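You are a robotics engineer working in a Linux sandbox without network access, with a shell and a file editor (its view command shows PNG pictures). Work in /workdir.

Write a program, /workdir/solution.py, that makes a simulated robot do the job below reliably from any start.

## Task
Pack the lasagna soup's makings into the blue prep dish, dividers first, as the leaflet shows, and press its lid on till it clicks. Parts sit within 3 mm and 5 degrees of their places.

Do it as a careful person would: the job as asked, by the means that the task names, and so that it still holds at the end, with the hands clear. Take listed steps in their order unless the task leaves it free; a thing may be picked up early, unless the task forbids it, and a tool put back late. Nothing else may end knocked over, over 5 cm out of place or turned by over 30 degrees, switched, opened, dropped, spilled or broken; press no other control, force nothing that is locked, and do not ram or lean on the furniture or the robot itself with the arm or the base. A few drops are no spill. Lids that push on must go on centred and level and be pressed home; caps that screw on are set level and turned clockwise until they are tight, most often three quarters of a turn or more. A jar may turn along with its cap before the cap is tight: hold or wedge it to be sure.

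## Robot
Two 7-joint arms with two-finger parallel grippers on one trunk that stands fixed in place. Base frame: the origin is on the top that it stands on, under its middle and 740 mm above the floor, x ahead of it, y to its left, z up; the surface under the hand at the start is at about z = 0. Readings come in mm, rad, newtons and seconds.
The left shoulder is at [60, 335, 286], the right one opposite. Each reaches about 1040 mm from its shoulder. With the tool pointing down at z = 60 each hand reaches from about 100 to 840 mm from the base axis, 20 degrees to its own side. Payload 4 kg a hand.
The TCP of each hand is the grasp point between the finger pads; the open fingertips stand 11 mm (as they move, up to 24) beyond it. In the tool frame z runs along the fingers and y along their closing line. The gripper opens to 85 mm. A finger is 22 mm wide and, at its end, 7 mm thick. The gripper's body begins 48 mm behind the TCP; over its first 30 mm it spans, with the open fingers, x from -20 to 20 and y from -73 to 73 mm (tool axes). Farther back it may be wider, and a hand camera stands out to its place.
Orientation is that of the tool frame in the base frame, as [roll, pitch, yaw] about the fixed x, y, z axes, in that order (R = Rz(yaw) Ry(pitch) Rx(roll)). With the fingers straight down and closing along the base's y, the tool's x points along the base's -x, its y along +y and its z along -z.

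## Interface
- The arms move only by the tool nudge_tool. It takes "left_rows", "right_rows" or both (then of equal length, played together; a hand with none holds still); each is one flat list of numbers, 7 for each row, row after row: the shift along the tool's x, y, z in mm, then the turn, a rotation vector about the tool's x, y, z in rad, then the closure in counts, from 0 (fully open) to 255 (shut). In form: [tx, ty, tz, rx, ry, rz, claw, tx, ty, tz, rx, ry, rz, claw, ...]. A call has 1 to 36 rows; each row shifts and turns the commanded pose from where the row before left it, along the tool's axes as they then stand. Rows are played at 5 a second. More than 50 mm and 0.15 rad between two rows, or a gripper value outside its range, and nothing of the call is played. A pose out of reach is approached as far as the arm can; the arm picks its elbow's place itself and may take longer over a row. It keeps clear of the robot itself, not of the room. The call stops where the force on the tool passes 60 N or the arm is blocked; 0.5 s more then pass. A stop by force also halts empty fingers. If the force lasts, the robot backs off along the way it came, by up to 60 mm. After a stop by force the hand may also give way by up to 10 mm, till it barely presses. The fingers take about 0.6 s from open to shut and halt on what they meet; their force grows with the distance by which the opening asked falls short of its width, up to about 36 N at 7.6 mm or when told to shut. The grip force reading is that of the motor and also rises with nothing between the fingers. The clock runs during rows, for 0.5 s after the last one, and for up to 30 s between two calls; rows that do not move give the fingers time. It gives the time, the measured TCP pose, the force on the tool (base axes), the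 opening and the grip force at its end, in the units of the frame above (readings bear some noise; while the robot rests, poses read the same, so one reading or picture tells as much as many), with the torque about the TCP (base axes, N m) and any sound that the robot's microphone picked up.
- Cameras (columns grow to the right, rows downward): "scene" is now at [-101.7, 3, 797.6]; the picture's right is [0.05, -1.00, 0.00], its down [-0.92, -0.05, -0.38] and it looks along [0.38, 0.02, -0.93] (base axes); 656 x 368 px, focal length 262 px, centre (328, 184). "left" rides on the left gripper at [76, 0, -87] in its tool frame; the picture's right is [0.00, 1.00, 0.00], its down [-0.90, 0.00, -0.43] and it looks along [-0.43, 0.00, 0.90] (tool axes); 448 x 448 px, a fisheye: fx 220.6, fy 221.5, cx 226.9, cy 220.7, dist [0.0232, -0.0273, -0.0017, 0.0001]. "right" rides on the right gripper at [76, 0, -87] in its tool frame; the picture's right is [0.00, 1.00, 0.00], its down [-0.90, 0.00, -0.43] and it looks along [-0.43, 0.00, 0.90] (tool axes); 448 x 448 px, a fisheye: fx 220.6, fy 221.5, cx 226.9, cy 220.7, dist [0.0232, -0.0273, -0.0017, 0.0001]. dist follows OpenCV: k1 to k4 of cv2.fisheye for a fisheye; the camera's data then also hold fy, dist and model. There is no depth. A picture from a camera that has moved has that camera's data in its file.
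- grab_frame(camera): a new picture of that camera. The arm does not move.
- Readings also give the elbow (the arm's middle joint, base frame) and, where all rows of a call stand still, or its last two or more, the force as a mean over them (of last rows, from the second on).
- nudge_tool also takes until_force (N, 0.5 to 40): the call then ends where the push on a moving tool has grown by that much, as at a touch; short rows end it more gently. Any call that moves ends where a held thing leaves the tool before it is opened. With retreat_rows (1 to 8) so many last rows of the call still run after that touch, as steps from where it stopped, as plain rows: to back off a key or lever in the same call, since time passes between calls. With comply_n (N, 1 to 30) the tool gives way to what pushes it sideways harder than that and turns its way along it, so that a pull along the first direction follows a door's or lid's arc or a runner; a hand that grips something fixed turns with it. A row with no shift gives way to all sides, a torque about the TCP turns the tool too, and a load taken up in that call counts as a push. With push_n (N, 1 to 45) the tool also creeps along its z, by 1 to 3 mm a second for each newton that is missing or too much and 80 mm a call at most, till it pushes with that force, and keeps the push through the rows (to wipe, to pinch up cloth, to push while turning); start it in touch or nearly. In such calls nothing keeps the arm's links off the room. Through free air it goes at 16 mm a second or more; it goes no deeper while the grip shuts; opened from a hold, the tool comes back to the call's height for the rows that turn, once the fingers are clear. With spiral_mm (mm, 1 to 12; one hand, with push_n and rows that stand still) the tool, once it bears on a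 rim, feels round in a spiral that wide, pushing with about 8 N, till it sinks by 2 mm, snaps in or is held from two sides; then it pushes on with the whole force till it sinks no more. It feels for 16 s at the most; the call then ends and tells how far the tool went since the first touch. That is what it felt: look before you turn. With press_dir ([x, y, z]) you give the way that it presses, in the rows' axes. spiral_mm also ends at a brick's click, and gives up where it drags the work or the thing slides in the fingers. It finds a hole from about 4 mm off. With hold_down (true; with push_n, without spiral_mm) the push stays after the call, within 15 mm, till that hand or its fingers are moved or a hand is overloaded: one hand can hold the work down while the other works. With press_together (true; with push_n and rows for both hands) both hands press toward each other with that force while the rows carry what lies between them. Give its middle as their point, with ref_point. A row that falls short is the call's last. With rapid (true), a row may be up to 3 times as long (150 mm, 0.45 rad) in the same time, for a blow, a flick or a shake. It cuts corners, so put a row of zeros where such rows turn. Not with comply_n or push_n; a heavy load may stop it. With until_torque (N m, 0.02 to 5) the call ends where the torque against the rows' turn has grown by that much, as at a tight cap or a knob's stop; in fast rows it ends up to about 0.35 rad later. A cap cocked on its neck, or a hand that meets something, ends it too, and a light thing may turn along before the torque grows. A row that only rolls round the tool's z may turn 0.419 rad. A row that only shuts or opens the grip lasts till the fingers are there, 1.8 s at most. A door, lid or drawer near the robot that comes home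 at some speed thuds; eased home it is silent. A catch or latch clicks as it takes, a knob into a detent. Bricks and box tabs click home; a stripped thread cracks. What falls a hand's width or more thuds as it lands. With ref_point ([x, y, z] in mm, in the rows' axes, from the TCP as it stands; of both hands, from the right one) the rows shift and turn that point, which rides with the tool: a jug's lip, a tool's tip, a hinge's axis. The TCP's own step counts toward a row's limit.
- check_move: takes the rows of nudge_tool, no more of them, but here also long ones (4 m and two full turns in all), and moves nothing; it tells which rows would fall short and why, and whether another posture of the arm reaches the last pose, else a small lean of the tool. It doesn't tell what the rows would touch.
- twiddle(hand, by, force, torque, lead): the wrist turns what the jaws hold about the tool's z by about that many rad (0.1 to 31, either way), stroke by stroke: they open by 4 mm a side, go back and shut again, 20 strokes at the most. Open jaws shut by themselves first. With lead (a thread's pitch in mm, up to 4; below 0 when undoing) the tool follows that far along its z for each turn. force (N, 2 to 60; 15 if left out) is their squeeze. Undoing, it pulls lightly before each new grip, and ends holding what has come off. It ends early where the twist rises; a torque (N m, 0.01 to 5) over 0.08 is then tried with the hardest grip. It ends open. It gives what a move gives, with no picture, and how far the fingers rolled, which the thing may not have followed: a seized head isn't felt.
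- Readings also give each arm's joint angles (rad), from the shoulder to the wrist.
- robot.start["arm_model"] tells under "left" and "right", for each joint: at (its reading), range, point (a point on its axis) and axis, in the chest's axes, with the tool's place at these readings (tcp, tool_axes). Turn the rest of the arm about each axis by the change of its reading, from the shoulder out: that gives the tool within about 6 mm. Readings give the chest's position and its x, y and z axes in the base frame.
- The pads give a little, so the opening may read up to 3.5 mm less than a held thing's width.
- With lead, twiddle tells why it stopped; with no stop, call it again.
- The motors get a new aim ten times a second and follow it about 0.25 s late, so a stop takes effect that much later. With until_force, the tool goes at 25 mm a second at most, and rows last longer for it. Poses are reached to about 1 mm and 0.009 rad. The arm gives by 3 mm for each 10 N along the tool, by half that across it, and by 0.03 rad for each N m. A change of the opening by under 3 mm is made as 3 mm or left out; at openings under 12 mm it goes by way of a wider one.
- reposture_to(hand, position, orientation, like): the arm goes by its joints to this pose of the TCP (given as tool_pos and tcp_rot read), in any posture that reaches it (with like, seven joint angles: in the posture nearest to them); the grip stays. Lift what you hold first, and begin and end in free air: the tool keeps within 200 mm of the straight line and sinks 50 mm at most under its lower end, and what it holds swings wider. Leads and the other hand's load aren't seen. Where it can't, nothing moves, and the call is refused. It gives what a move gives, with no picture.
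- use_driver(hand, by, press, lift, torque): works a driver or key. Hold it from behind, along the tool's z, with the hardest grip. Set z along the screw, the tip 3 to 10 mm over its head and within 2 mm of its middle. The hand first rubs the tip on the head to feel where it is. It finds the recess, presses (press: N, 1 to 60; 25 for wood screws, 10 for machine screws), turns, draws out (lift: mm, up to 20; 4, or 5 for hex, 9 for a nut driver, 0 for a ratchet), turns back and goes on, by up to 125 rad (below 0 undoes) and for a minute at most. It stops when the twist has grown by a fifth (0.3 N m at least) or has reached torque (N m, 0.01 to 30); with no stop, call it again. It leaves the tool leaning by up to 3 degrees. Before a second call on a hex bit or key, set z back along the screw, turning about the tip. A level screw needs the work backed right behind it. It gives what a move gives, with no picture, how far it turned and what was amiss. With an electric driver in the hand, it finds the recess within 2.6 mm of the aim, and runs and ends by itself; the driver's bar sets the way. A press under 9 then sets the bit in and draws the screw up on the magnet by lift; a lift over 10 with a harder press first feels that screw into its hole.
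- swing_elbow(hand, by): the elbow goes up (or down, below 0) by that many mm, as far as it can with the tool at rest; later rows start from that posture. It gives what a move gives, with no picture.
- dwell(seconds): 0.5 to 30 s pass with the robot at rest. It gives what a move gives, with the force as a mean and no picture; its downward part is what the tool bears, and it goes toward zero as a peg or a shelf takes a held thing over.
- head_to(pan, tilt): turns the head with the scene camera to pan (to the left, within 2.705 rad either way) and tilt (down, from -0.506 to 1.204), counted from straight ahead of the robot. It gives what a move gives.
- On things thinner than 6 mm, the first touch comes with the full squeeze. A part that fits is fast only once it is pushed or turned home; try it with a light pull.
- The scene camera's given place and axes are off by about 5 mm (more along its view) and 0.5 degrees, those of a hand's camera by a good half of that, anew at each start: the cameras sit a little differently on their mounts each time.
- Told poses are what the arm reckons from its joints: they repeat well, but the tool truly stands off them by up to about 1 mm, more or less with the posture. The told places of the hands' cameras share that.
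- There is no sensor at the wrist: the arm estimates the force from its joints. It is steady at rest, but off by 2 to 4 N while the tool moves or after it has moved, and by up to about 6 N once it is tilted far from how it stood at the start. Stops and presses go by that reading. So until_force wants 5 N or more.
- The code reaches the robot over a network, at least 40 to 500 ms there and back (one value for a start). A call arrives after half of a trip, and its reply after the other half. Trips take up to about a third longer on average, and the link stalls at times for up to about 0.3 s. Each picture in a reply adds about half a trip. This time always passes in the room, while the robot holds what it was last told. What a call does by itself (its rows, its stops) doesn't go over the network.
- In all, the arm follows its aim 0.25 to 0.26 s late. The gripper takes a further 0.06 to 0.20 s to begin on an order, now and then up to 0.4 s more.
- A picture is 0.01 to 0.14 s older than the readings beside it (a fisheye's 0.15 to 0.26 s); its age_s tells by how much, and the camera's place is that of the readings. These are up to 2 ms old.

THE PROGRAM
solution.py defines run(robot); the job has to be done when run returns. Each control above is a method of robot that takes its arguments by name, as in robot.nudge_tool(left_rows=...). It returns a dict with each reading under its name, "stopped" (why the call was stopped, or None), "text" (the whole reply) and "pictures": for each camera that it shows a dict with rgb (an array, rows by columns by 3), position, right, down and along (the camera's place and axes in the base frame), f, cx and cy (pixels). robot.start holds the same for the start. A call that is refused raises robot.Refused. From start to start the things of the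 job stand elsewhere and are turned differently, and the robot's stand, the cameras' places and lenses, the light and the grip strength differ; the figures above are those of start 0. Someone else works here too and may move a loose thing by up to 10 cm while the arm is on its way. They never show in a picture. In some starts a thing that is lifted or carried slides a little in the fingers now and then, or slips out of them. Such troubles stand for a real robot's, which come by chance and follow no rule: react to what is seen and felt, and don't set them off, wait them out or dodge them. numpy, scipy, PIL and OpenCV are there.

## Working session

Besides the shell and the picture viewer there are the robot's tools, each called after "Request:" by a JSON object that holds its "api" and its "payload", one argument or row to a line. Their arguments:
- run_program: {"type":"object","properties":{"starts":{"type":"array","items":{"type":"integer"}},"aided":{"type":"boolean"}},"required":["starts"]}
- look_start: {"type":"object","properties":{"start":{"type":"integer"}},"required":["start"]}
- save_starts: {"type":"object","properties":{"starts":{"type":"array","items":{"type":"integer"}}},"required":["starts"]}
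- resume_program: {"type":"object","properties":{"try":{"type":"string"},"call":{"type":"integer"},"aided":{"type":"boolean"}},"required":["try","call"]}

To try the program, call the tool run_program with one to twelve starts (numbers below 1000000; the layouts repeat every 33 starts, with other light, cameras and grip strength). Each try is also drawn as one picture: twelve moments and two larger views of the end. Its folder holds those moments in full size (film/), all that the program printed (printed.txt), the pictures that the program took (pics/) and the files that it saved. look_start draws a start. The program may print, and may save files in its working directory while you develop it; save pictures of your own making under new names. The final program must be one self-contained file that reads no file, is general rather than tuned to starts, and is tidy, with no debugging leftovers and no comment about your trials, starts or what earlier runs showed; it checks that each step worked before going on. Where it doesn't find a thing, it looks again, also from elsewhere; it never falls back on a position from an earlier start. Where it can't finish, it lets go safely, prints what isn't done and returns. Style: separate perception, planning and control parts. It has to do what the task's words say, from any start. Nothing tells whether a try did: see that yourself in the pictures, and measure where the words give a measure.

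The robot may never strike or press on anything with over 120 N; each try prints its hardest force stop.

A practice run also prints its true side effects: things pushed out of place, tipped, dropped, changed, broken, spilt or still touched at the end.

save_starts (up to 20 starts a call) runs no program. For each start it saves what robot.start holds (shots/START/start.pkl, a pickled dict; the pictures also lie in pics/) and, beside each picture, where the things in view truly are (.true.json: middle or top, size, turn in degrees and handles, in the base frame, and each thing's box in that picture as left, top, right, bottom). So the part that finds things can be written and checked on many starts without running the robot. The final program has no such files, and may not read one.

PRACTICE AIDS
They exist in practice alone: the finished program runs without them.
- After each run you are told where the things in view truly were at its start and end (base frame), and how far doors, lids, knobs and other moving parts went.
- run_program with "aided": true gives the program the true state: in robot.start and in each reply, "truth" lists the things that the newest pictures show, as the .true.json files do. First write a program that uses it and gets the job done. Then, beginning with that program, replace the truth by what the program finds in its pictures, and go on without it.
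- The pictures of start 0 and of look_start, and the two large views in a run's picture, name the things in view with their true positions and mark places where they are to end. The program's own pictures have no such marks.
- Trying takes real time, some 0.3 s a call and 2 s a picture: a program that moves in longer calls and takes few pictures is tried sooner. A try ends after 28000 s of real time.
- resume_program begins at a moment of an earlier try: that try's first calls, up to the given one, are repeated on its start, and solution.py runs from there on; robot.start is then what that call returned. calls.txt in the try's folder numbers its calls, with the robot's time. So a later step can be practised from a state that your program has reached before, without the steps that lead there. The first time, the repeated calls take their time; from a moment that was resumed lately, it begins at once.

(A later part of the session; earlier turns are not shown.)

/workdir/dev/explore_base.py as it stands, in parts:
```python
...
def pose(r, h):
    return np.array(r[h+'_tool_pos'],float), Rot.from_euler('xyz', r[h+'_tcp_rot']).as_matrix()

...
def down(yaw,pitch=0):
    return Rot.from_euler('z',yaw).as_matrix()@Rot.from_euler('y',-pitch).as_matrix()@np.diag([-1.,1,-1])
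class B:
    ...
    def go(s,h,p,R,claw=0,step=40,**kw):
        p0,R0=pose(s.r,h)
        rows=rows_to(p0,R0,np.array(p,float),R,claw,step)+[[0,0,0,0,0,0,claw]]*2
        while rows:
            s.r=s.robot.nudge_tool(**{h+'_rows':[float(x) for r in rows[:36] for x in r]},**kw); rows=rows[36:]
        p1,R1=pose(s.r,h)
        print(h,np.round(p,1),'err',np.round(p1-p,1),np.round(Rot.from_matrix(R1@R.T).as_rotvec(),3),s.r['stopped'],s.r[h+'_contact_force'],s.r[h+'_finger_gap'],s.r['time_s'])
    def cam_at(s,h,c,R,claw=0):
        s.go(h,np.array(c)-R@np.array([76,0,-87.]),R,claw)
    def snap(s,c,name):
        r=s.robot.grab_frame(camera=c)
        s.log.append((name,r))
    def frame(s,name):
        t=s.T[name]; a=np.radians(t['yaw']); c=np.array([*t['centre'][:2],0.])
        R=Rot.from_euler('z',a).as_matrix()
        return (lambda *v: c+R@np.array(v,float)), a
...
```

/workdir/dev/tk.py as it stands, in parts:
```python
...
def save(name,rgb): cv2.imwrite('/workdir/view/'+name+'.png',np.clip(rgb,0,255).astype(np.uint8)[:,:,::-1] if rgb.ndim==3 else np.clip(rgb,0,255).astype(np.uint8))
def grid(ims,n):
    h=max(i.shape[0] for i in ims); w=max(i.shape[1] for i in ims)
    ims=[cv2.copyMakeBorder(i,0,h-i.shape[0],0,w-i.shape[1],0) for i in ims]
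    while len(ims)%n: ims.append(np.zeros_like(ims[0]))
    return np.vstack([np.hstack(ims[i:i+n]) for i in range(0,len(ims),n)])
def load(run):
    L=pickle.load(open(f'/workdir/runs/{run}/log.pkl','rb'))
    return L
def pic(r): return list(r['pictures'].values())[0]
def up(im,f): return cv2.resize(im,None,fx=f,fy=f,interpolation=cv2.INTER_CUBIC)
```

Request:
{"api": "run_program", "payload": {
  "starts": [0],
  "aided": true
}}

```text
start 0: the program ran to its end; ended at 141 s after 101 calls; force stops 0; side effects: none; picture: runs/006_start0/film.png
truly, at the start (base frame, mm): prep dish middle [432.0, -75.0, 29.0], turned -76.0 degrees; long divider middle [186.0, -227.0, 30.0], turned -100.0 degrees; short divider middle [138.0, -219.0, 30.0], turned -100.0 degrees; browned sausage middle [441.0, 355.0, 19.0], turned -52.0 degrees; browned sausage middle [482.0, 384.0, 19.0], turned -57.0 degrees; lasagna noodle bundle middle [269.0, 196.0, 13.0], turned -39.0 degrees; onion tub middle [205.0, 11.0, 21.0], turned 68.0 degrees; spinach tub middle [500.0, 192.0, 21.0], turned 180.0 degrees; dish lid middle [501.0, -392.0, 17.0], turned -34.0 degrees; leaflet middle [700.0, 17.0, 133.0], turned -94.0 degrees; oblong plate middle [461.0, 370.0, 6.0], turned -55.0 degrees; divider holder middle [162.0, -223.0, 10.0], turned -100.0 degrees
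truly, at the end (base frame, mm): prep dish middle [432.0, -75.0, 29.0], turned -76.0 degrees; long divider middle [186.0, -227.0, 30.0], turned -100.0 degrees; short divider middle [138.0, -219.0, 30.0], turned -100.0 degrees; browned sausage middle [441.0, 355.0, 19.0], turned -52.0 degrees; browned sausage middle [482.0, 384.0, 19.0], turned -57.0 degrees; lasagna noodle bundle middle [269.0, 196.0, 13.0], turned -39.0 degrees; onion tub middle [205.0, 11.0, 21.0], turned 68.0 degrees; spinach tub middle [500.0, 192.0, 21.0], turned 180.0 degrees; dish lid middle [501.0, -392.0, 17.0], turned -34.0 degrees; divider holder middle [162.0, -223.0, 10.0], turned -100.0 degrees
 [38.6 14.5 29.7] [-0.     0.009 -0.001] None [-0.1, 0.0, -1.3] 85.1 68.8
right [ 162. -223.  150.] err [ 50.5 -14.2 -26. ] [0.004 0.017 1.206] None [0.0, -0.8, -1.7] 85.1 70.8
right [ 162. -223.   85.] err [ 48.9 -13.2  38.1] [0.005 0.016 1.151] None [0.8, -0.9, -1.9] 85.1 72.0
right [ 168.9 -183.6   85. ] err [ 38.4 -45.3  35. ] [-0.     0.023  1.021] None [0.6, -1.6, -0.9] 85.1 73.6
right [ 162. -223.  150.] err [ 32.1  -3.2 -18.5] [0.015 0.015 1.746] None [1.5, -0.7, 0.1] 85.1 76.2
right [ 162. -223.   85.] err [ 0.6 -0.2  0.2] [-0.002  0.007  0.001] None [2.1, -1.0, 0.4] 85.1 82.5
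right [ 188.1 -247.9   90. ] err [-0.4  0.   0.4] [-0.    -0.002  0.005] None [1.8, -2.4, 0.4] 85.1 84.8
right [ 162. -223.  150.] err [ 3.6 -2.4 -6.6] [ 0.01   0.089 -0.006] None [2.1, -1.9, -0.8] 85.1 87.2
right [ 400 -300  250] err [0.4 1.  0.2] [-0.002 -0.     0.007] None [0.8, -0.9, -1.9] 85.1 94.5
left [485.6 387.2 140. ] err [ 0.3 -0.1 -0.5] [ 0.     0.    -0.005] None [-0.2, -1.4, 0.0] 85.1 96.6
left [502.  398.7  65. ] err [-0.3  0.2 -0.1] [0.    0.    0.004] None [-0.4, -0.7, -0.2] 85.1 98.5
left [493.8 392.9  75. ] err [ 0.2 -0.  -0.1] [ 0.002  0.002 -0.001] None [0.0, 0.8, -0.8] 85.1 102.3
left [485.6 387.2 160. ] err [-0.7 -0.2  0.3] [ 0.001 -0.002  0.004] None [-2.4, 0.0, 0.4] 85.1 106.3
left [287.9 219.3 140. ] err [-0.6  1.1  0.6] [-0.004 -0.002 -0.002] None [-0.2, 0.7, -0.7] 85.1 109.2
left [300.5 234.9  65. ] err [-0.4 -0.1 -0.6] [ 0.003  0.002 -0.001] None [-0.3, -1.0, 1.0] 85.1 111.1
left [294.2 227.1  75. ] err [0.1 0.2 0.3] [-0.003 -0.001  0.001] None [-2.0, 0.8, -1.1] 85.1 114.0
left [287.9 219.3 160. ] err [-0.2 -0.2 -0.6] [ 0.002  0.006 -0.002] None [-0.6, -0.7, 1.1] 85.1 117.1
left [530. 192. 140.] err [0.1 0.3 1.6] [-0.006 -0.005  0.004] None [-1.0, -0.4, 0.5] 85.1 120.1
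left [550. 192.  65.] err [ 0.4 -0.3 -0.2] [ 0.002 -0.002 -0.002] None [-0.4, 0.8, 0.3] 85.1 122.0
left [540. 192.  75.] err [0.4 0.2 0.3] [-0.     0.    -0.002] None [-0.4, 1.9, 0.7] 85.1 125.4
left [530. 192. 160.] err [-0.7  0.8  0.5] [ 0.001 -0.002 -0.002] None [-0.1, -1.0, -1.8] 85.1 129.2
left [235.  11. 140.] err [ 0.1 -0.9 -0.9] [ 0.002  0.003 -0.001] None [0.0, -0.2, -0.5] 85.1 132.5
left [255.  11.  65.] err [0.7 0.  1.2] [ 0.002  0.003 -0.001] None [-1.7, 0.4, 0.6] 85.1 134.4
left [245.  11.  75.] err [-0.3  0.5 -0.4] [-0.004 -0.001  0.005] None [0.0, 1.3, 0.4] 85.1 137.3
left [235.  11. 160.] err [-0.1 -0.4 -0.2] [ 0.004 -0.003 -0.005] None [-1.5, 1.0, -0.8] 85.1 140.3
```

```bash
cd /workdir/dev; sed -n 26,42p ../runs/006_start0/printed.txt; python3 -c "
from tk import *
L=load('006_start0')
print([(i,n) for i,(n,r) in enumerate(L)])
save('a',grid([up(pic(L[i][1])['rgb'][::-1,::-1][120:],1.5) for i in (0,1,2,3,4,5,6,8,9)],3)*1.4)
save('b',grid([up(pic(L[i][1])['rgb'][::-1,::-1][120:],1.5) for i in (11,12,13,14,15,17,18,19,20,21,25,26)],3)*1.3)
save('c',grid([up(pic(L[i][1])['rgb'][::-1,::-1][170:,60:-60],1.5) for i in range(28,44) if i%4!=3],3)*1.2)
"
```

```text
right [ 545.  -469.9   50. ] err [-41.9  85.2  55.8] [-0.576  0.402 -0.021] None [0.8, 0.2, -0.7] 85.1 53.4
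right [ 489.8 -408.6   75. ] err [11.4 22.4 29.5] [-0.628  0.436 -0.03 ] None [1.5, -0.4, -1.7] 85.1 54.8
right [ 501. -392.  140.] err [ 0.3 -0.2  0.5] [ 0.001 -0.001  0.003] None [1.1, -1.2, -2.0] 85.1 58.7
right [ 501. -392.  200.] err [ 0.1 -0.3 -0.4] [ 0.004  0.003 -0.004] None [0.8, -1.1, -2.2] 85.1 61.2
right [ 201.4 -229.9  150. ] err [-0.2 -0.6  1. ] [-0.004  0.001  0.005] None [1.7, -0.2, 0.1] 85.1 64.2
right [ 221.1 -233.4   85. ] err [-12.6   2.2  42.3] [-0.003  0.003 -0.004] None [1.0, -1.0, -1.2] 85.1 66.1
right [ 255.3 -269.9   85. ] err [-29.6  26.7  29.6] [-0.002  0.01  -0.   ] None [-0.7, -0.1, -1.5] 85.1 67.5
right [ 186.3 -257.8   85. ] err [38.6 14.5 29.7] [-0.     0.009 -0.001] None [-0.1, 0.0, -1.3] 85.1 68.8
right [ 162. -223.  150.] err [ 50.5 -14.2 -26. ] [0.004 0.017 1.206] None [0.0, -0.8, -1.7] 85.1 70.8
right [ 162. -223.   85.] err [ 48.9 -13.2  38.1] [0.005 0.016 1.151] None [0.8, -0.9, -1.9] 85.1 72.0
right [ 168.9 -183.6   85. ] err [ 38.4 -45.3  35. ] [-0.     0.023  1.021] None [0.6, -1.6, -0.9] 85.1 73.6
right [ 162. -223.  150.] err [ 32.1  -3.2 -18.5] [0.015 0.015 1.746] None [1.5, -0.7, 0.1] 85.1 76.2
right [ 162. -223.   85.] err [ 0.6 -0.2  0.2] [-0.002  0.007  0.001] None [2.1, -1.0, 0.4] 85.1 82.5
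right [ 188.1 -247.9   90. ] err [-0.4  0.   0.4] [-0.    -0.002  0.005] None [1.8, -2.4, 0.4] 85.1 84.8
right [ 162. -223.  150.] err [ 3.6 -2.4 -6.6] [ 0.01   0.089 -0.006] None [2.1, -1.9, -0.8] 85.1 87.2
right [ 400 -300  250] err [0.4 1.  0.2] [-0.002 -0.     0.007] None [0.8, -0.9, -1.9] 85.1 94.5
left [485.6 387.2 140. ] err [ 0.3 -0.1 -0.5] [ 0.     0.    -0.005] None [-0.2, -1.4, 0.0] 85.1 96.6
[(0, 'dish'), (1, 'dish'), (2, 'dish'), (3, 'dish'), (4, 'dish'), (5, 'dish'), (6, 'dish'), (7, 'dish'), (8, 'dish'), (9, 'dish'), (10, 'dish'), (11, 'lid'), (12, 'lid'), (13, 'lid'), (14, 'lid'), (15, 'lid'), (16, 'lid'), (17, 'holder'), (18, 'holder'), (19, 'holder'), (20, 'holder'), (21, 'holder'), (22, 'holder'), (23, 'holder'), (24, 'holder'), (25, 'holder'), (26, 'holder'), (27, 'holder'), (28, 'oblong plate'), (29, 'oblong plate'), (30, 'oblong plate'), (31, 'oblong plate'), (32, 'lasagna noodle bundle'), (33, 'lasagna noodle bundle'), (34, 'lasagna noodle bundle'), (35, 'lasagna noodle bundle'), (36, 'spinach tub'), (37, 'spinach tub'), (38, 'spinach tub'), (39, 'spinach tub'), (40, 'onion tub'), (41, 'onion tub'), (42, 'onion tub'), (43, 'onion tub')]
```

View /workdir/view/a.png

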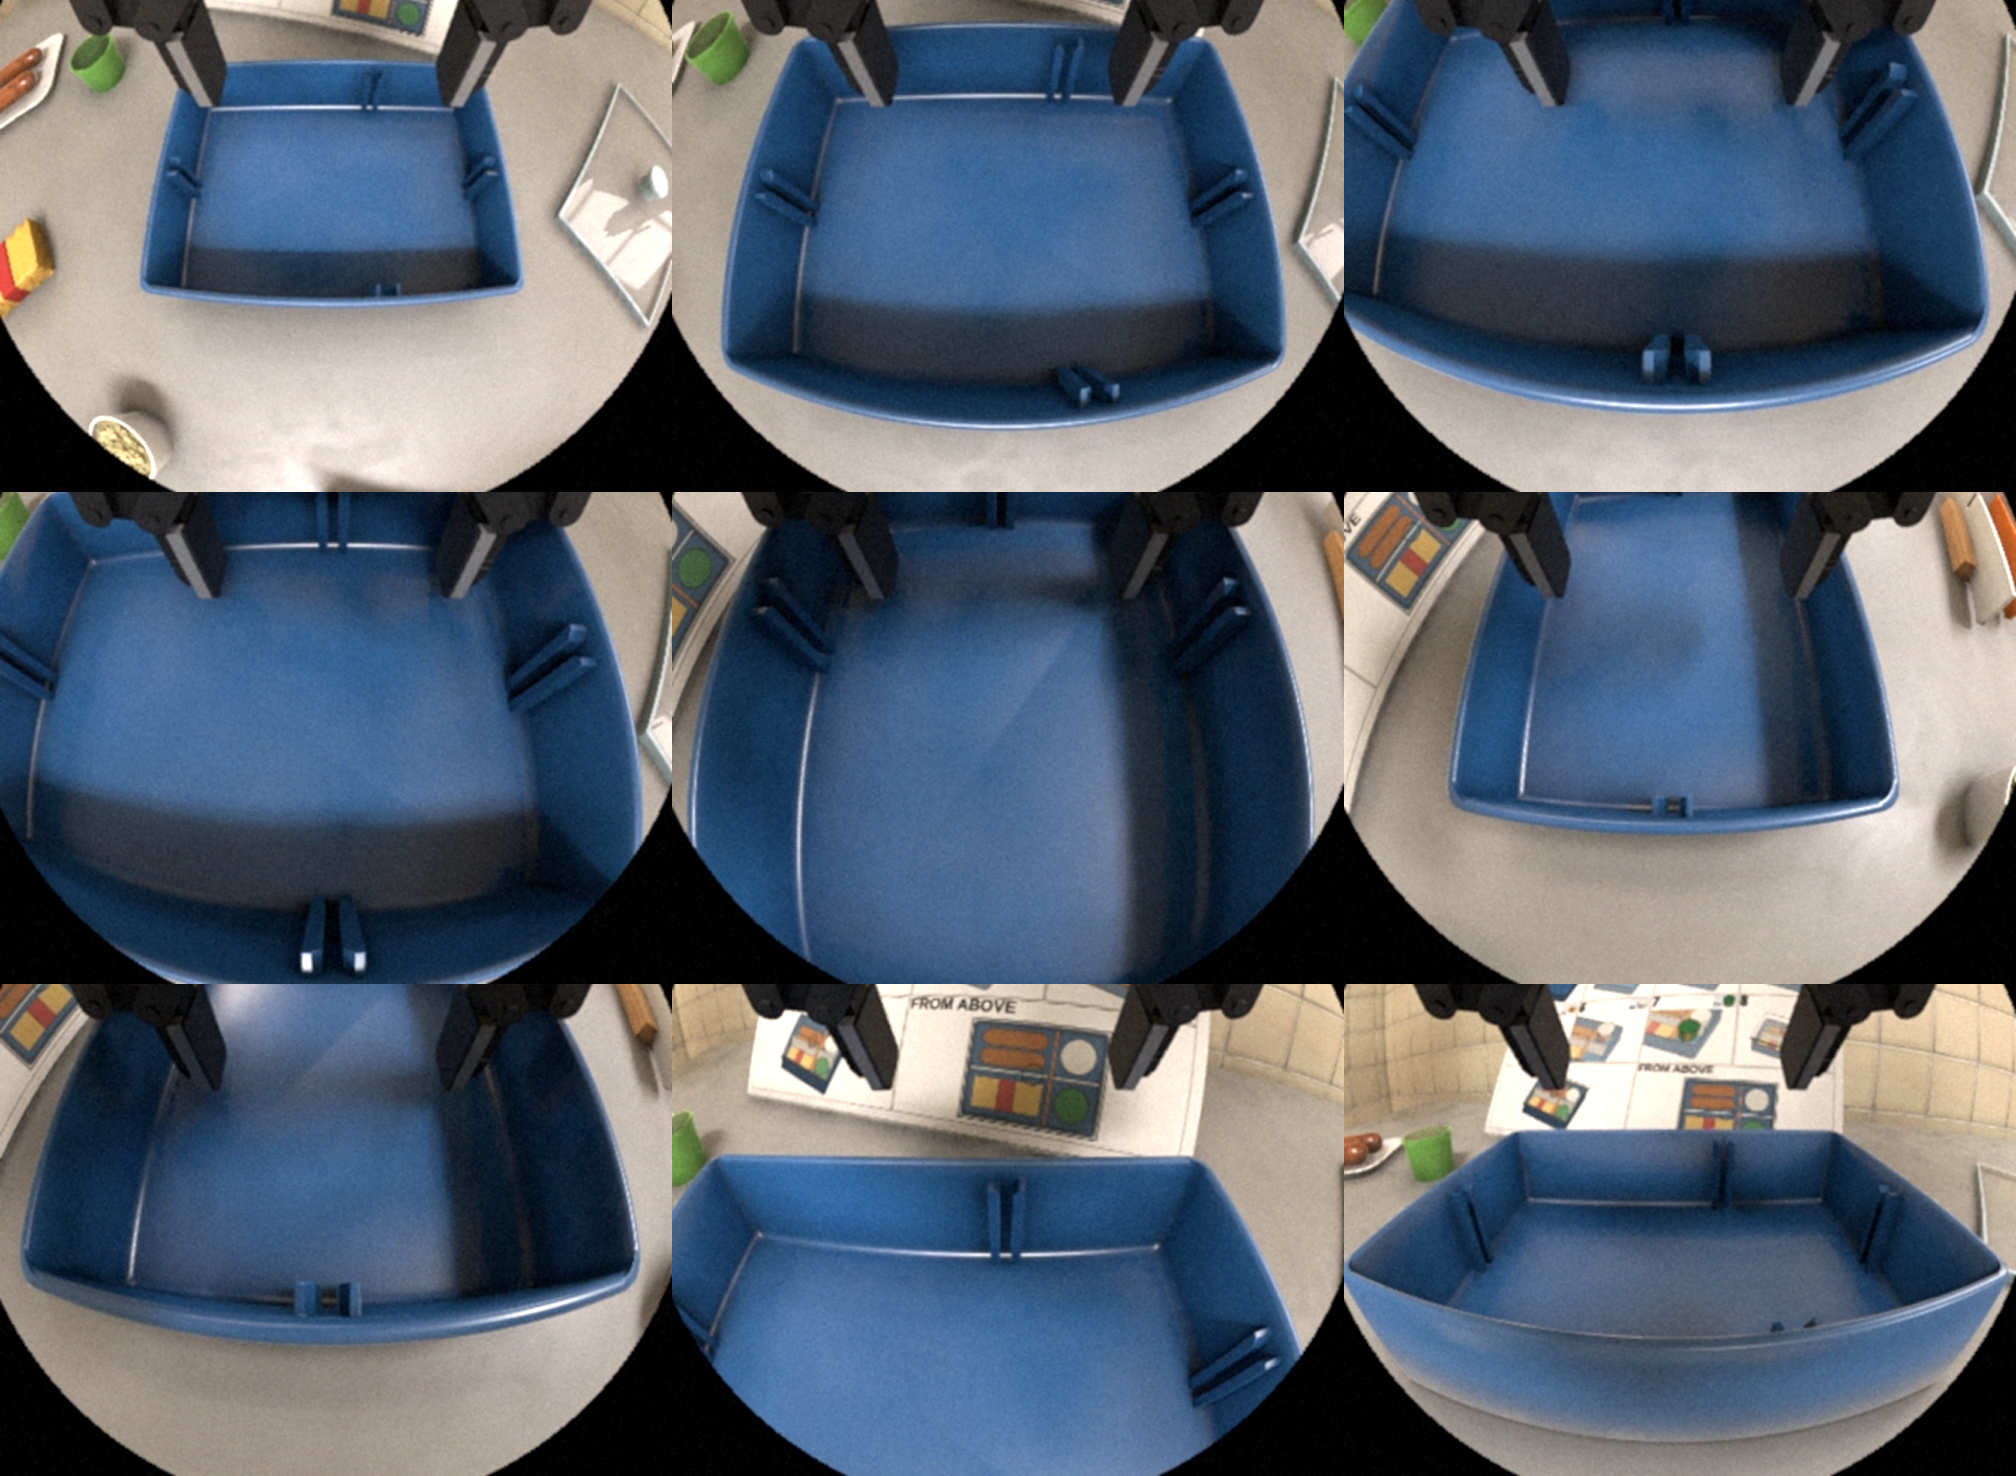

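View /workdir/view/b.png

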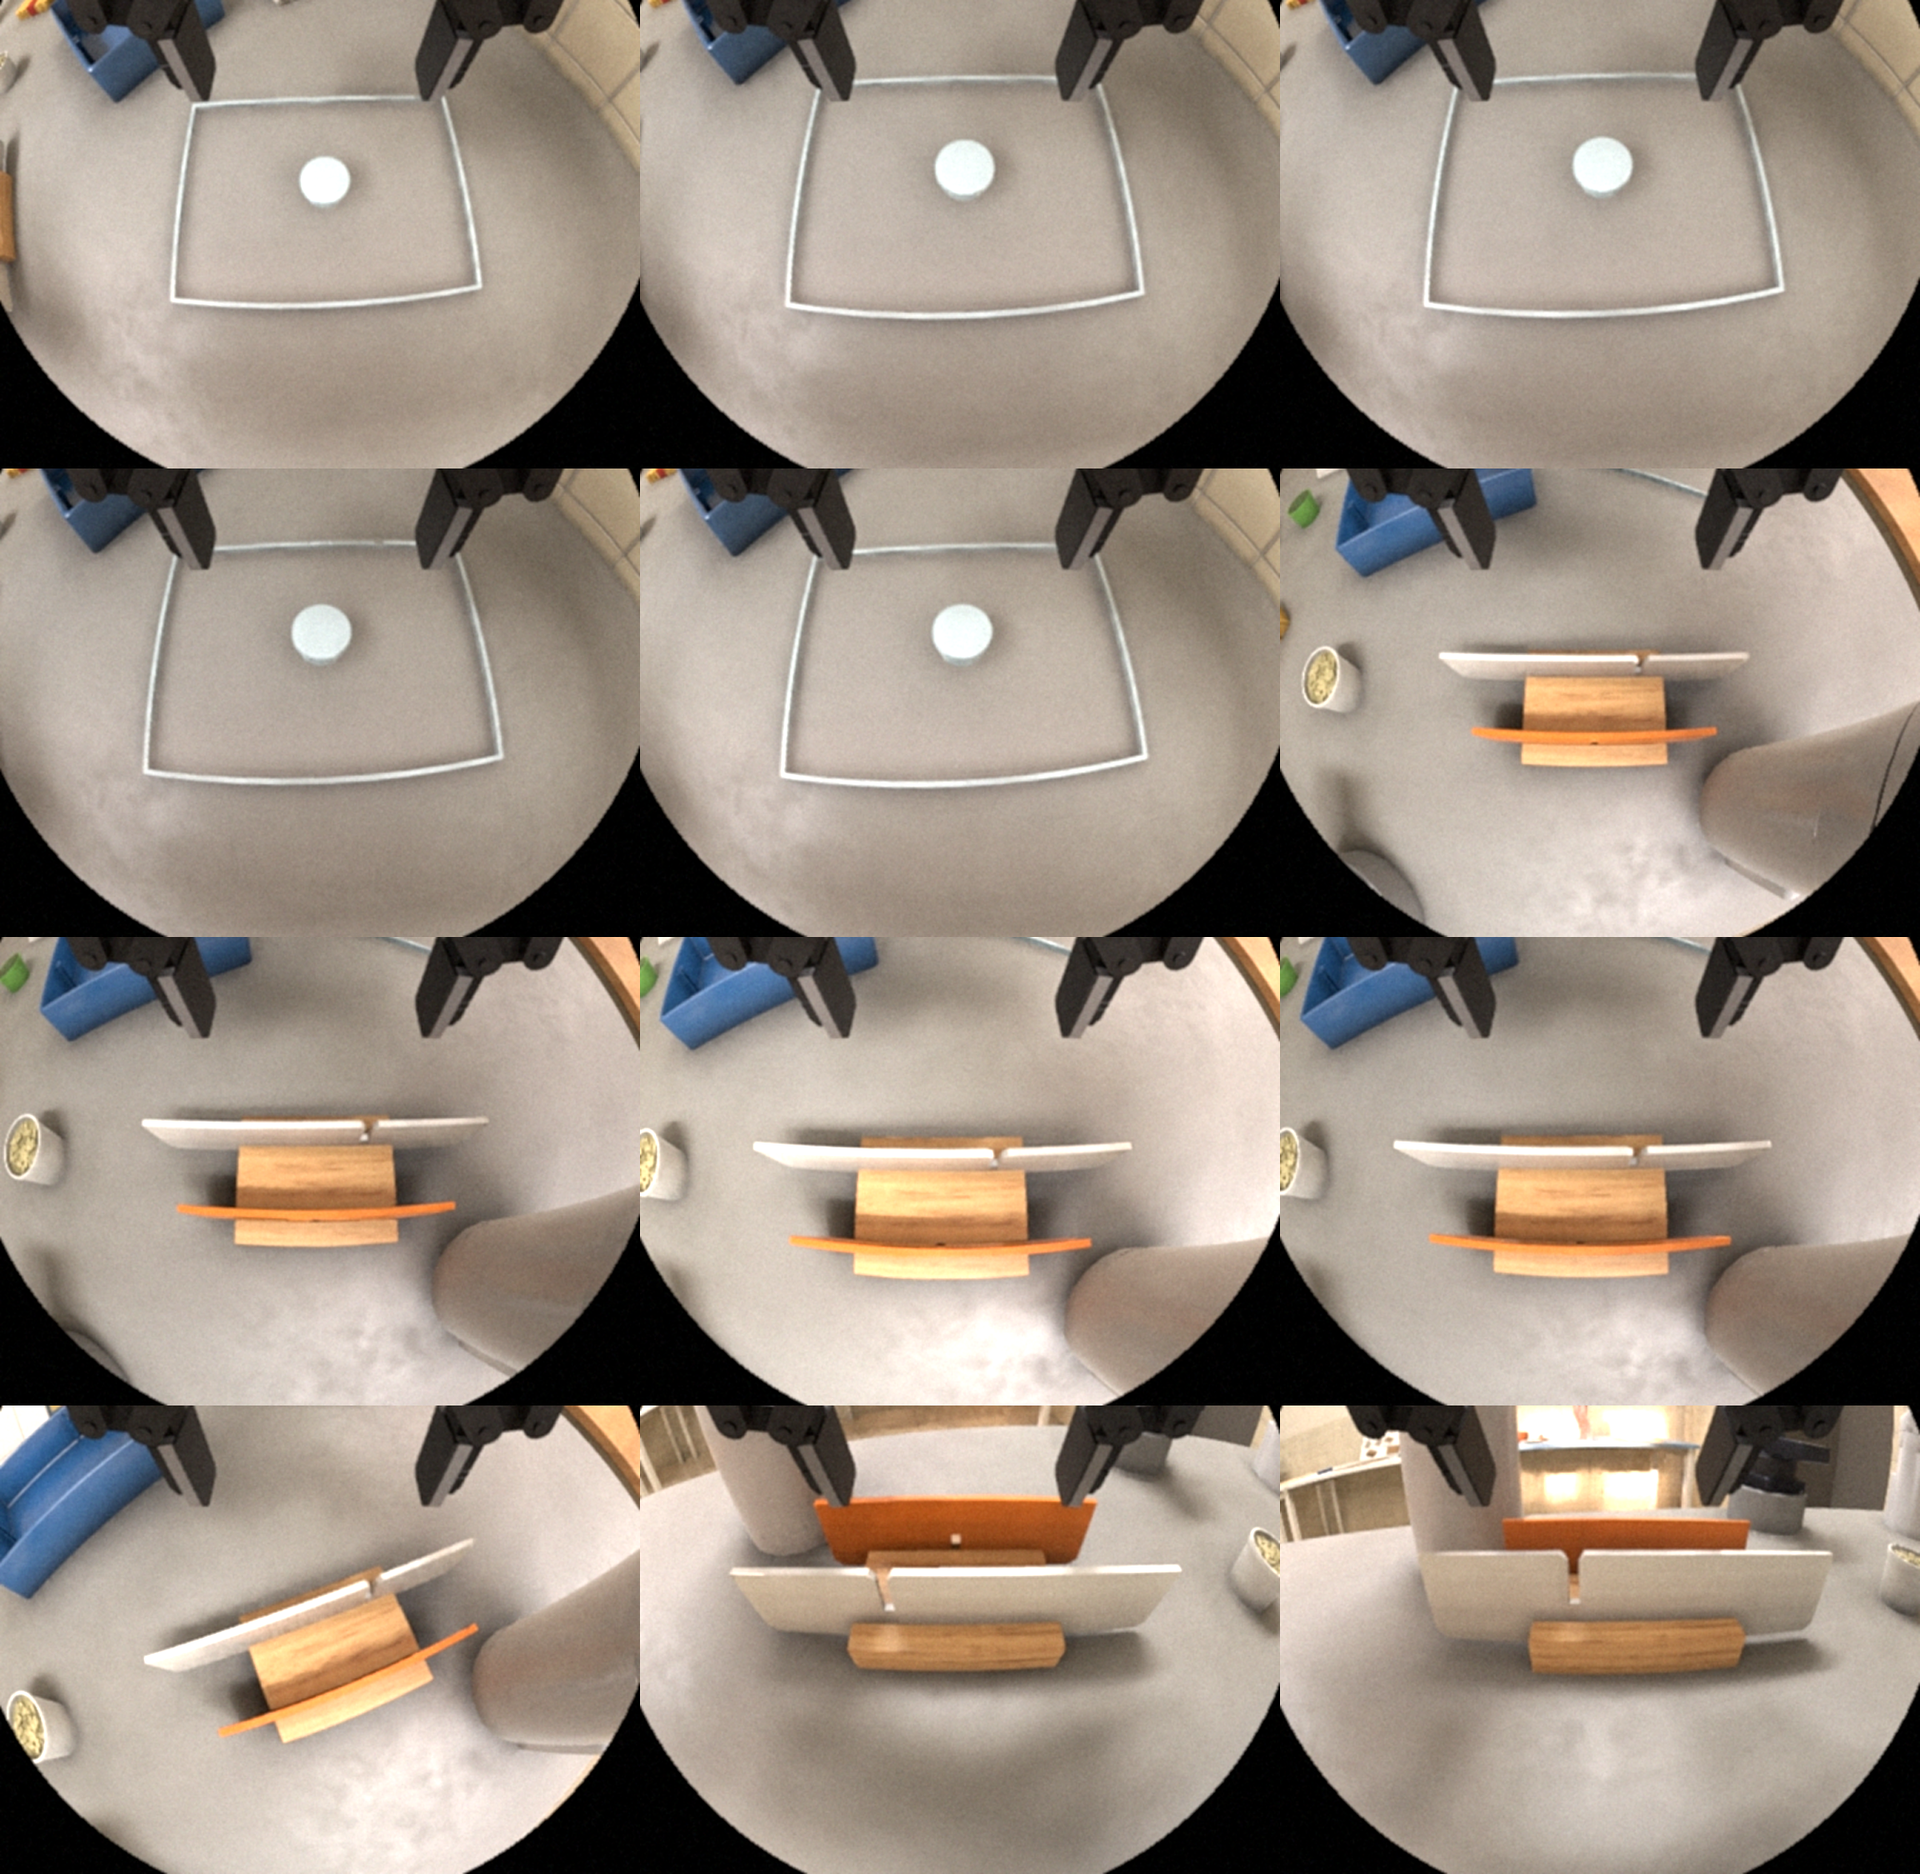

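View /workdir/view/c.png

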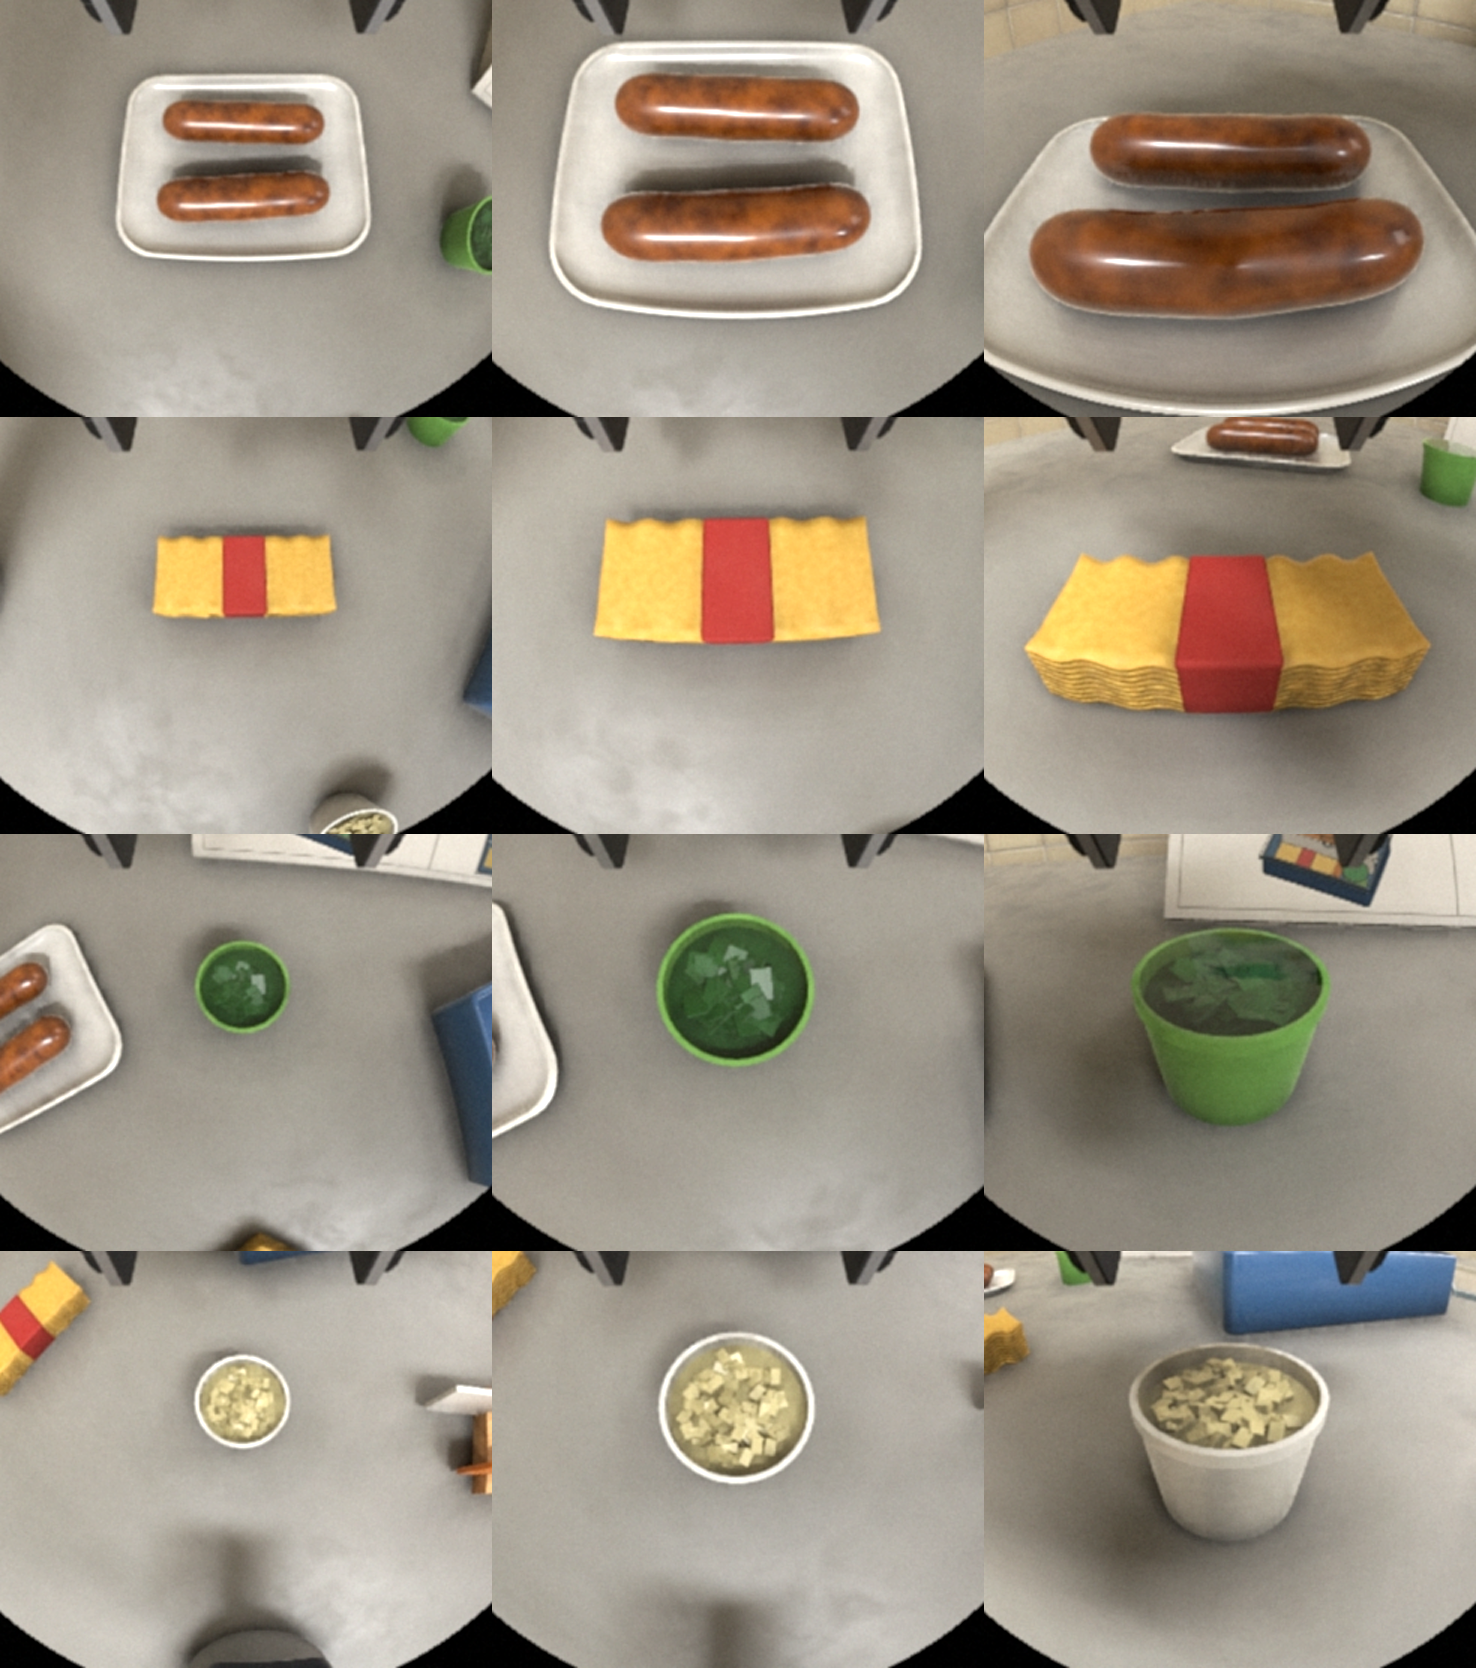

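```bash
cd /workdir; sed -n 20,26p runs/006_start0/printed.txt; cat dev/explore_base.py > solution.py; cat >> solution.py <<'EOF'
import time
def run(robot):
    b=B(robot)
    h='right'
    F,a=b.frame('dish lid'); y0=a+np.pi/2
    def chk(h,p,R):
        p0,R0=pose(b.r,h)
        row=[*(R0.T@(np.array(p)-p0)),*Rot.from_matrix(R0.T@R).as_rotvec(),0]
        r=robot.check_move(**{h+'_rows':[float(x) for x in row]})
        print('CHECK',h,p,{k:v for k,v in r.items() if k not in('truth','text')})
    chk(h,F(0,0,140),down(y0))
    b.go(h,F(0,0,140),down(y0)); print(b.r['right_joint angles'])
    chk(h,F(0,20,50),down(y0))
    b.go(h,F(0,20,50),down(y0)); print(b.r['text'])
    b.go(h,F(0,0,200),down(0))
    chk(h,[162,-223,60],down(0)); chk(h,[162,-223,60],down(-1.7)); chk('left',[162,-223,60],down(-1.7)); chk('left',[162,-223,60],down(1.4))
    chk(h,[900,0,60],down(0)); chk(h,[440,100,290],down(0)); chk(h,[100,0,30],down(0)); chk(h,[60,0,30],down(0))
    # fingers of the right hand seen by the left camera
    b.go('left',[400,300,300],down(0))
    b.go(h,[400,-100,200],down(-np.pi/2))
    R=down(-np.pi/2,np.pi/2-0.445)
    for dist in (150,):
        b.cam_at('left',[400,-100+dist,205],down(-np.pi/2,1.0))
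        for claw in (0,40,80,120,160,200,230,255):
            b.go(h,[400,-100,200],down(-np.pi/2),claw)
            b.go(h,[400,-100,200],down(-np.pi/2),claw)
            b.snap('left','f%d'%claw); b.log[-1][1]['state']=b.r
            b.snap('right','own%d'%claw); b.log[-1][1]['state']=b.r
    b.save()
EOF
```

```text
right [432. -75. 110.] err [-0.5 -0.7 -0.4] [-0.    -0.003  0.001] None [0.8, 1.1, -3.6] 85.1 41.7
right [ 424.7 -169.6  100. ] err [ 5.9 72.3  7.9] [-0.024  0.077  0.001] None [0.5, 0.4, -3.8] 85.1 43.5
right [432. -75. 200.] err [-0.3 -0.8 -0.2] [ 0.004 -0.007 -0.002] None [2.6, -1.1, -1.0] 85.1 46.4
right [ 501. -392.  140.] err [-1.7  5.8  1.6] [ 0.006  0.003 -0.023] None [0.5, -1.0, -0.8] 85.1 49.3
right [ 512.2 -375.4   50. ] err [-9.7 -6.5 56.9] [ 0.     0.004 -0.014] None [0.5, -0.3, -0.9] 85.1 50.8
right [ 575.6 -442.3   30. ] err [-72.3  58.5  76. ] [ 0.     0.004 -0.023] None [0.7, -0.4, -0.4] 85.1 52.1
right [ 545.  -469.9   50. ] err [-41.9  85.2  55.8] [-0.576  0.402 -0.021] None [0.8, 0.2, -0.7] 85.1 53.4
```

Request:
{"api": "run_program", "payload": {
  "starts": [0],
  "aided": true
}}

```text
start 0: the program ran to its end; ended at 47 s after 48 calls; force stops 0; side effects: none; picture: runs/007_start0/film.png
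truly, at the start (base frame, mm): prep dish middle [432.0, -75.0, 29.0], turned -76.0 degrees; long divider middle [186.0, -227.0, 30.0], turned -100.0 degrees; short divider middle [138.0, -219.0, 30.0], turned -100.0 degrees; browned sausage middle [441.0, 355.0, 19.0], turned -52.0 degrees; browned sausage middle [482.0, 384.0, 19.0], turned -57.0 degrees; lasagna noodle bundle middle [269.0, 196.0, 13.0], turned -39.0 degrees; onion tub middle [205.0, 11.0, 21.0], turned 68.0 degrees; spinach tub middle [500.0, 192.0, 21.0], turned 180.0 degrees; dish lid middle [501.0, -392.0, 17.0], turned -34.0 degrees; leaflet middle [700.0, 17.0, 133.0], turned -94.0 degrees; oblong plate middle [461.0, 370.0, 6.0], turned -55.0 degrees; divider holder middle [162.0, -223.0, 10.0], turned -100.0 degrees
truly, at the end (base frame, mm): prep dish middle [432.0, -75.0, 29.0], turned -76.0 degrees; long divider middle [186.0, -227.0, 30.0], turned -100.0 degrees; short divider middle [138.0, -219.0, 30.0], turned -100.0 degrees; browned sausage middle [441.0, 355.0, 19.0], turned -52.0 degrees; browned sausage middle [482.0, 384.0, 19.0], turned -57.0 degrees; lasagna noodle bundle middle [269.0, 196.0, 13.0], turned -39.0 degrees; onion tub middle [205.0, 11.0, 21.0], turned 68.0 degrees; spinach tub middle [500.0, 192.0, 21.0], turned 180.0 degrees; dish lid middle [501.0, -392.0, 17.0], turned -34.0 degrees; divider holder middle [162.0, -223.0, 10.0], turned -100.0 degrees; leaflet middle [700.0, 17.0, 133.0], turned -94.0 degrees
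0, 0, 30] {'stopped': None, 'right hand would fall short': "row 1 (row 1: the arm would meet the robot's body; short by 11.0 mm and 0.0 rad; no clear posture reaches the last pose from here; it does with the tool turned by [-0.192, 0.192, 0.0] rad about the base axes)", 'pictures': {}}
CHECK right [60, 0, 30] {'stopped': None, 'right hand would fall short': "row 1 (row 1: the arm would meet the robot's body; short by 47.0 mm and 0.0 rad; no clear posture reaches the last pose from here; it does with the tool turned by [-0.524, 0.0, 0.0] rad about the base axes)", 'pictures': {}}
left [400 300 300] err [ 0.2 -0.1  0.3] [-0.001 -0.     0.002] None [0.4, -0.9, -0.8] 85.1 11.1
right [ 400 -100  200] err [ 0.  -0.4 -0.9] [-0.003  0.005  0.   ] None [1.1, -1.7, -1.6] 85.1 14.8
left [400.  -64.3 221.9] err [0.1 3.1 3.4] [-0.021 -0.006 -0.001] None [-2.2, 10.7, 6.8] 85.1 19.2
right [ 400 -100  200] err [ 0.6 -4.  -2.1] [ 0.     0.005 -0.006] None [2.9, -17.9, -10.3] 85.1 20.5
right [ 400 -100  200] err [ 1.  -1.6 -1.7] [0.005 0.007 0.   ] None [3.7, -22.3, -12.4] 85.1 21.9
right [ 400 -100  200] err [ 0.1 -1.8 -0.8] [ 0.     0.    -0.009] None [5.1, -23.5, -13.9] 72.0 23.9
right [ 400 -100  200] err [ 0.2 -0.8 -0.4] [-0.002  0.004 -0.002] None [5.5, -24.2, -13.7] 72.4 25.3
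right [ 400 -100  200] err [ 0.2 -0.2 -0.6] [ 0.003  0.002 -0.004] None [6.4, -24.2, -15.3] 58.0 27.3
right [ 400 -100  200] err [ 0.5 -0.2 -0.5] [ 0.002 -0.002  0.   ] None [6.6, -24.7, -14.3] 58.0 28.7
right [ 400 -100  200] err [-0.1  0.   0.3] [ 0.    -0.002  0.002] None [7.5, -25.4, -15.3] 45.2 30.8
right [ 400 -100  200] err [0.1 0.4 0. ] [ 0.     0.004 -0.002] None [5.7, -25.9, -15.2] 45.2 32.1
right [ 400 -100  200] err [-0.3  0.1  0. ] [-0.     0.002  0.   ] None [6.1, -25.3, -15.1] 31.9 34.2
right [ 400 -100  200] err [ 0.1 -0.1  0. ] [-0.001  0.002  0.001] None [5.8, -25.1, -15.2] 31.9 35.5
right [ 400 -100  200] err [ 0.3 -0.2  0.1] [-0.002 -0.001 -0.002] None [5.5, -25.1, -15.4] 18.1 37.6
right [ 400 -100  200] err [-0.1  0.3 -0.1] [ 0.003 -0.     0.   ] None [6.6, -25.3, -15.7] 18.1 38.9
right [ 400 -100  200] err [ 0.2 -0.3  0.4] [ 0.    -0.002  0.002] None [5.8, -24.5, -16.6] 8.4 41.1
right [ 400 -100  200] err [-0.5 -0.1  0.3] [-0.002 -0.002 -0.004] None [6.7, -25.1, -16.6] 8.4 42.5
right [ 400 -100  200] err [ 0.1 -0.4  0.3] [-0.004 -0.004 -0.002] None [6.7, -25.0, -16.3] 0.0 44.5
right [ 400 -100  200] err [ 0.4  0.4 -0.8] [0.005 0.004 0.003] None [6.6, -25.5, -16.5] 0.0 45.9
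```

```bash
cd /workdir/dev; head -38 ../runs/007_start0/printed.txt | cut -c1-420; python3 -c "
from tk import *
L=load('007_start0')
save('a',grid([up(pic(L[i][1])['rgb'][::-1,::-1],1.2) for i in (0,6,10,1,7,11)],3)*2.0)
"
```

```text
CHECK right [ 501. -392.  140.] {'stopped': None, 'right hand would fall short': 'row 1 (row 1: joint 6, 7 at its end (1 is at the shoulder); short by 5.0 mm and 0.035 rad; another posture of the arm reaches the last pose)', 'pictures': {}}
right [ 501. -392.  140.] err [-1.6  3.3  3.2] [ 0.004 -0.002 -0.027] None [0.1, -0.2, -1.1] 85.1 2.8
[-0.749, 1.546, -2.066, 1.745, 1.45, 2.047, 3.061]
CHECK right [ 512.18385807 -375.41924855   50.        ] {'stopped': None, 'right hand would fall short': 'row 1 (row 1: joint 6, 7 at its end (1 is at the shoulder); short by 57.0 mm and 0.035 rad; another posture of the arm reaches the last pose)', 'pictures': {}}
right [ 512.2 -375.4   50. ] err [-9.7 -9.1 52.4] [-0.002  0.006 -0.019] None [0.9, -0.5, -0.7] 85.1 4.2
time_s: 4.2
left_tool_pos: [443.8, 122.1, 300.7]
left_tcp_rot: [-3.141, 0.002, -3.14]
left_contact_force: [0.0, 0.0, 0.1]
left_wrist_torque: [0.01, -0.03, 0.0]
left_finger_gap: 85.1
left_gripper_force: 0.1
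left_joint angles: [0.023, 0.398, -0.698, 1.478, 0.258, 1.356, 2.403]
left_elbow: [220.0, 333.0, 675.1]
right_tool_pos: [502.5, -384.5, 102.4]
right_tcp_rot: [3.138, -0.005, -2.183]
right_contact_force: [0.9, -0.5, -0.7]
right_wrist_torque: [0.21, 0.08, 0.01]
right_finger_gap: 85.1
right_gripper_force: 0.0
right_joint angles: [-0.731, 1.639, -2.04, 1.775, 1.539, 2.051, 3.065]
right_elbow: [362.8, -622.0, 263.1]
right hand out of reach, approached as far as the arm can: row 2 (row 2: joint 6, 7 at its end (1 is at the shoulder); short by 22.0 mm and 0.017 rad)
right joints allow a turn about the tool's z of: [6.283, 0.0]
chest position: [-0.0, 0.3, 285.9]
chest axes: [[1.0, 0.0, 0.0], [0.0, 1.0, 0.0], [0.0, 0.0, 1.0]]
head pan, tilt: [0.054, 1.185]
right [ 501. -392.  200.] err [0.2 0.7 0.1] [ 0.001 -0.003 -0.006] None [1.8, -1.4, -1.4] 85.1 7.0
CHECK right [162, -223, 60] {'stopped': None, 'right hand would fall short': 'row 1 (row 1: joint 4 at its end (1 is at the shoulder); short by 106.0 mm and 0.0 rad; no clear posture reaches the last pose from here; it does with the tool turned by [-0.192, 0.192, 0.0] rad about the base axes)', 'pictures': {}}
CHECK right [162, -223, 60] {'stopped': None, 'right hand would fall short': 'row 1 (row 1: joint 4 at its end (1 is at the shoulder); short by 108.0 mm and 0.454 rad; no clear posture reaches the last pose from here; it does with the tool turned by [-0.157, 0.209, 0.0] rad about the base axes)', 'pictures': {}}
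CHECK left [162, -223, 60] {'stopped': None, 'every row is in reach': '', 'pictures': {}}
CHECK left [162, -223, 60] {'stopped': None, 'every row is in reach': '', 'pictures': {}}
CHECK right [900, 0, 60] {'stopped': None, 'right hand would fall short': 'row 1 (row 1: joint 4 at its end (1 is at the shoulder); short by 203.0 mm and 0.0 rad; no clear posture reaches the last pose from here)', 'pictures': {}}
CHECK right [440, 100, 290] {'stopped': None, 'right hand would fall short': 'row 1 (row 1: the arm would meet the other arm; short by 70.0 mm and 0.0 rad; no clear posture reaches the last pose from here; it does with the tool turned by [0.262, 0.0, 0.0] rad about the base axes)', 'pictures': {}}
CHECK right [100, 0, 30] {'stopped': None, 'right hand would fall short': "row 1 (row 1: the arm would meet the robot's body; short by 11.0 mm and 0.0 rad; no clear posture reaches the last pose from here; it does with the tool turned by [-0.192, 0.192, 0.0] rad about the base axes)", 'pictures': {}}
CHECK right [60, 0, 30] {'stopped': None, 'right hand would fall short': "row 1 (row 1: the arm would meet the robot's body; short by 47.0 mm and 0.0 rad; no clear posture reaches the last pose from here; it does with the tool turned by [-0.524, 0.0, 0.0] rad about the base axes)", 'pictures': {}}
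left [400 300 300] err [ 0.2 -0.1  0.3] [-0.001 -0.     0.002] None [0.4, -0.9, -0.8] 85.1 11.1
right [ 400 -100  200] err [ 0.  -0.4 -0.9] [-0.003  0.005  0.   ] None [1.1, -1.7, -1.6] 85.1 14.8
```

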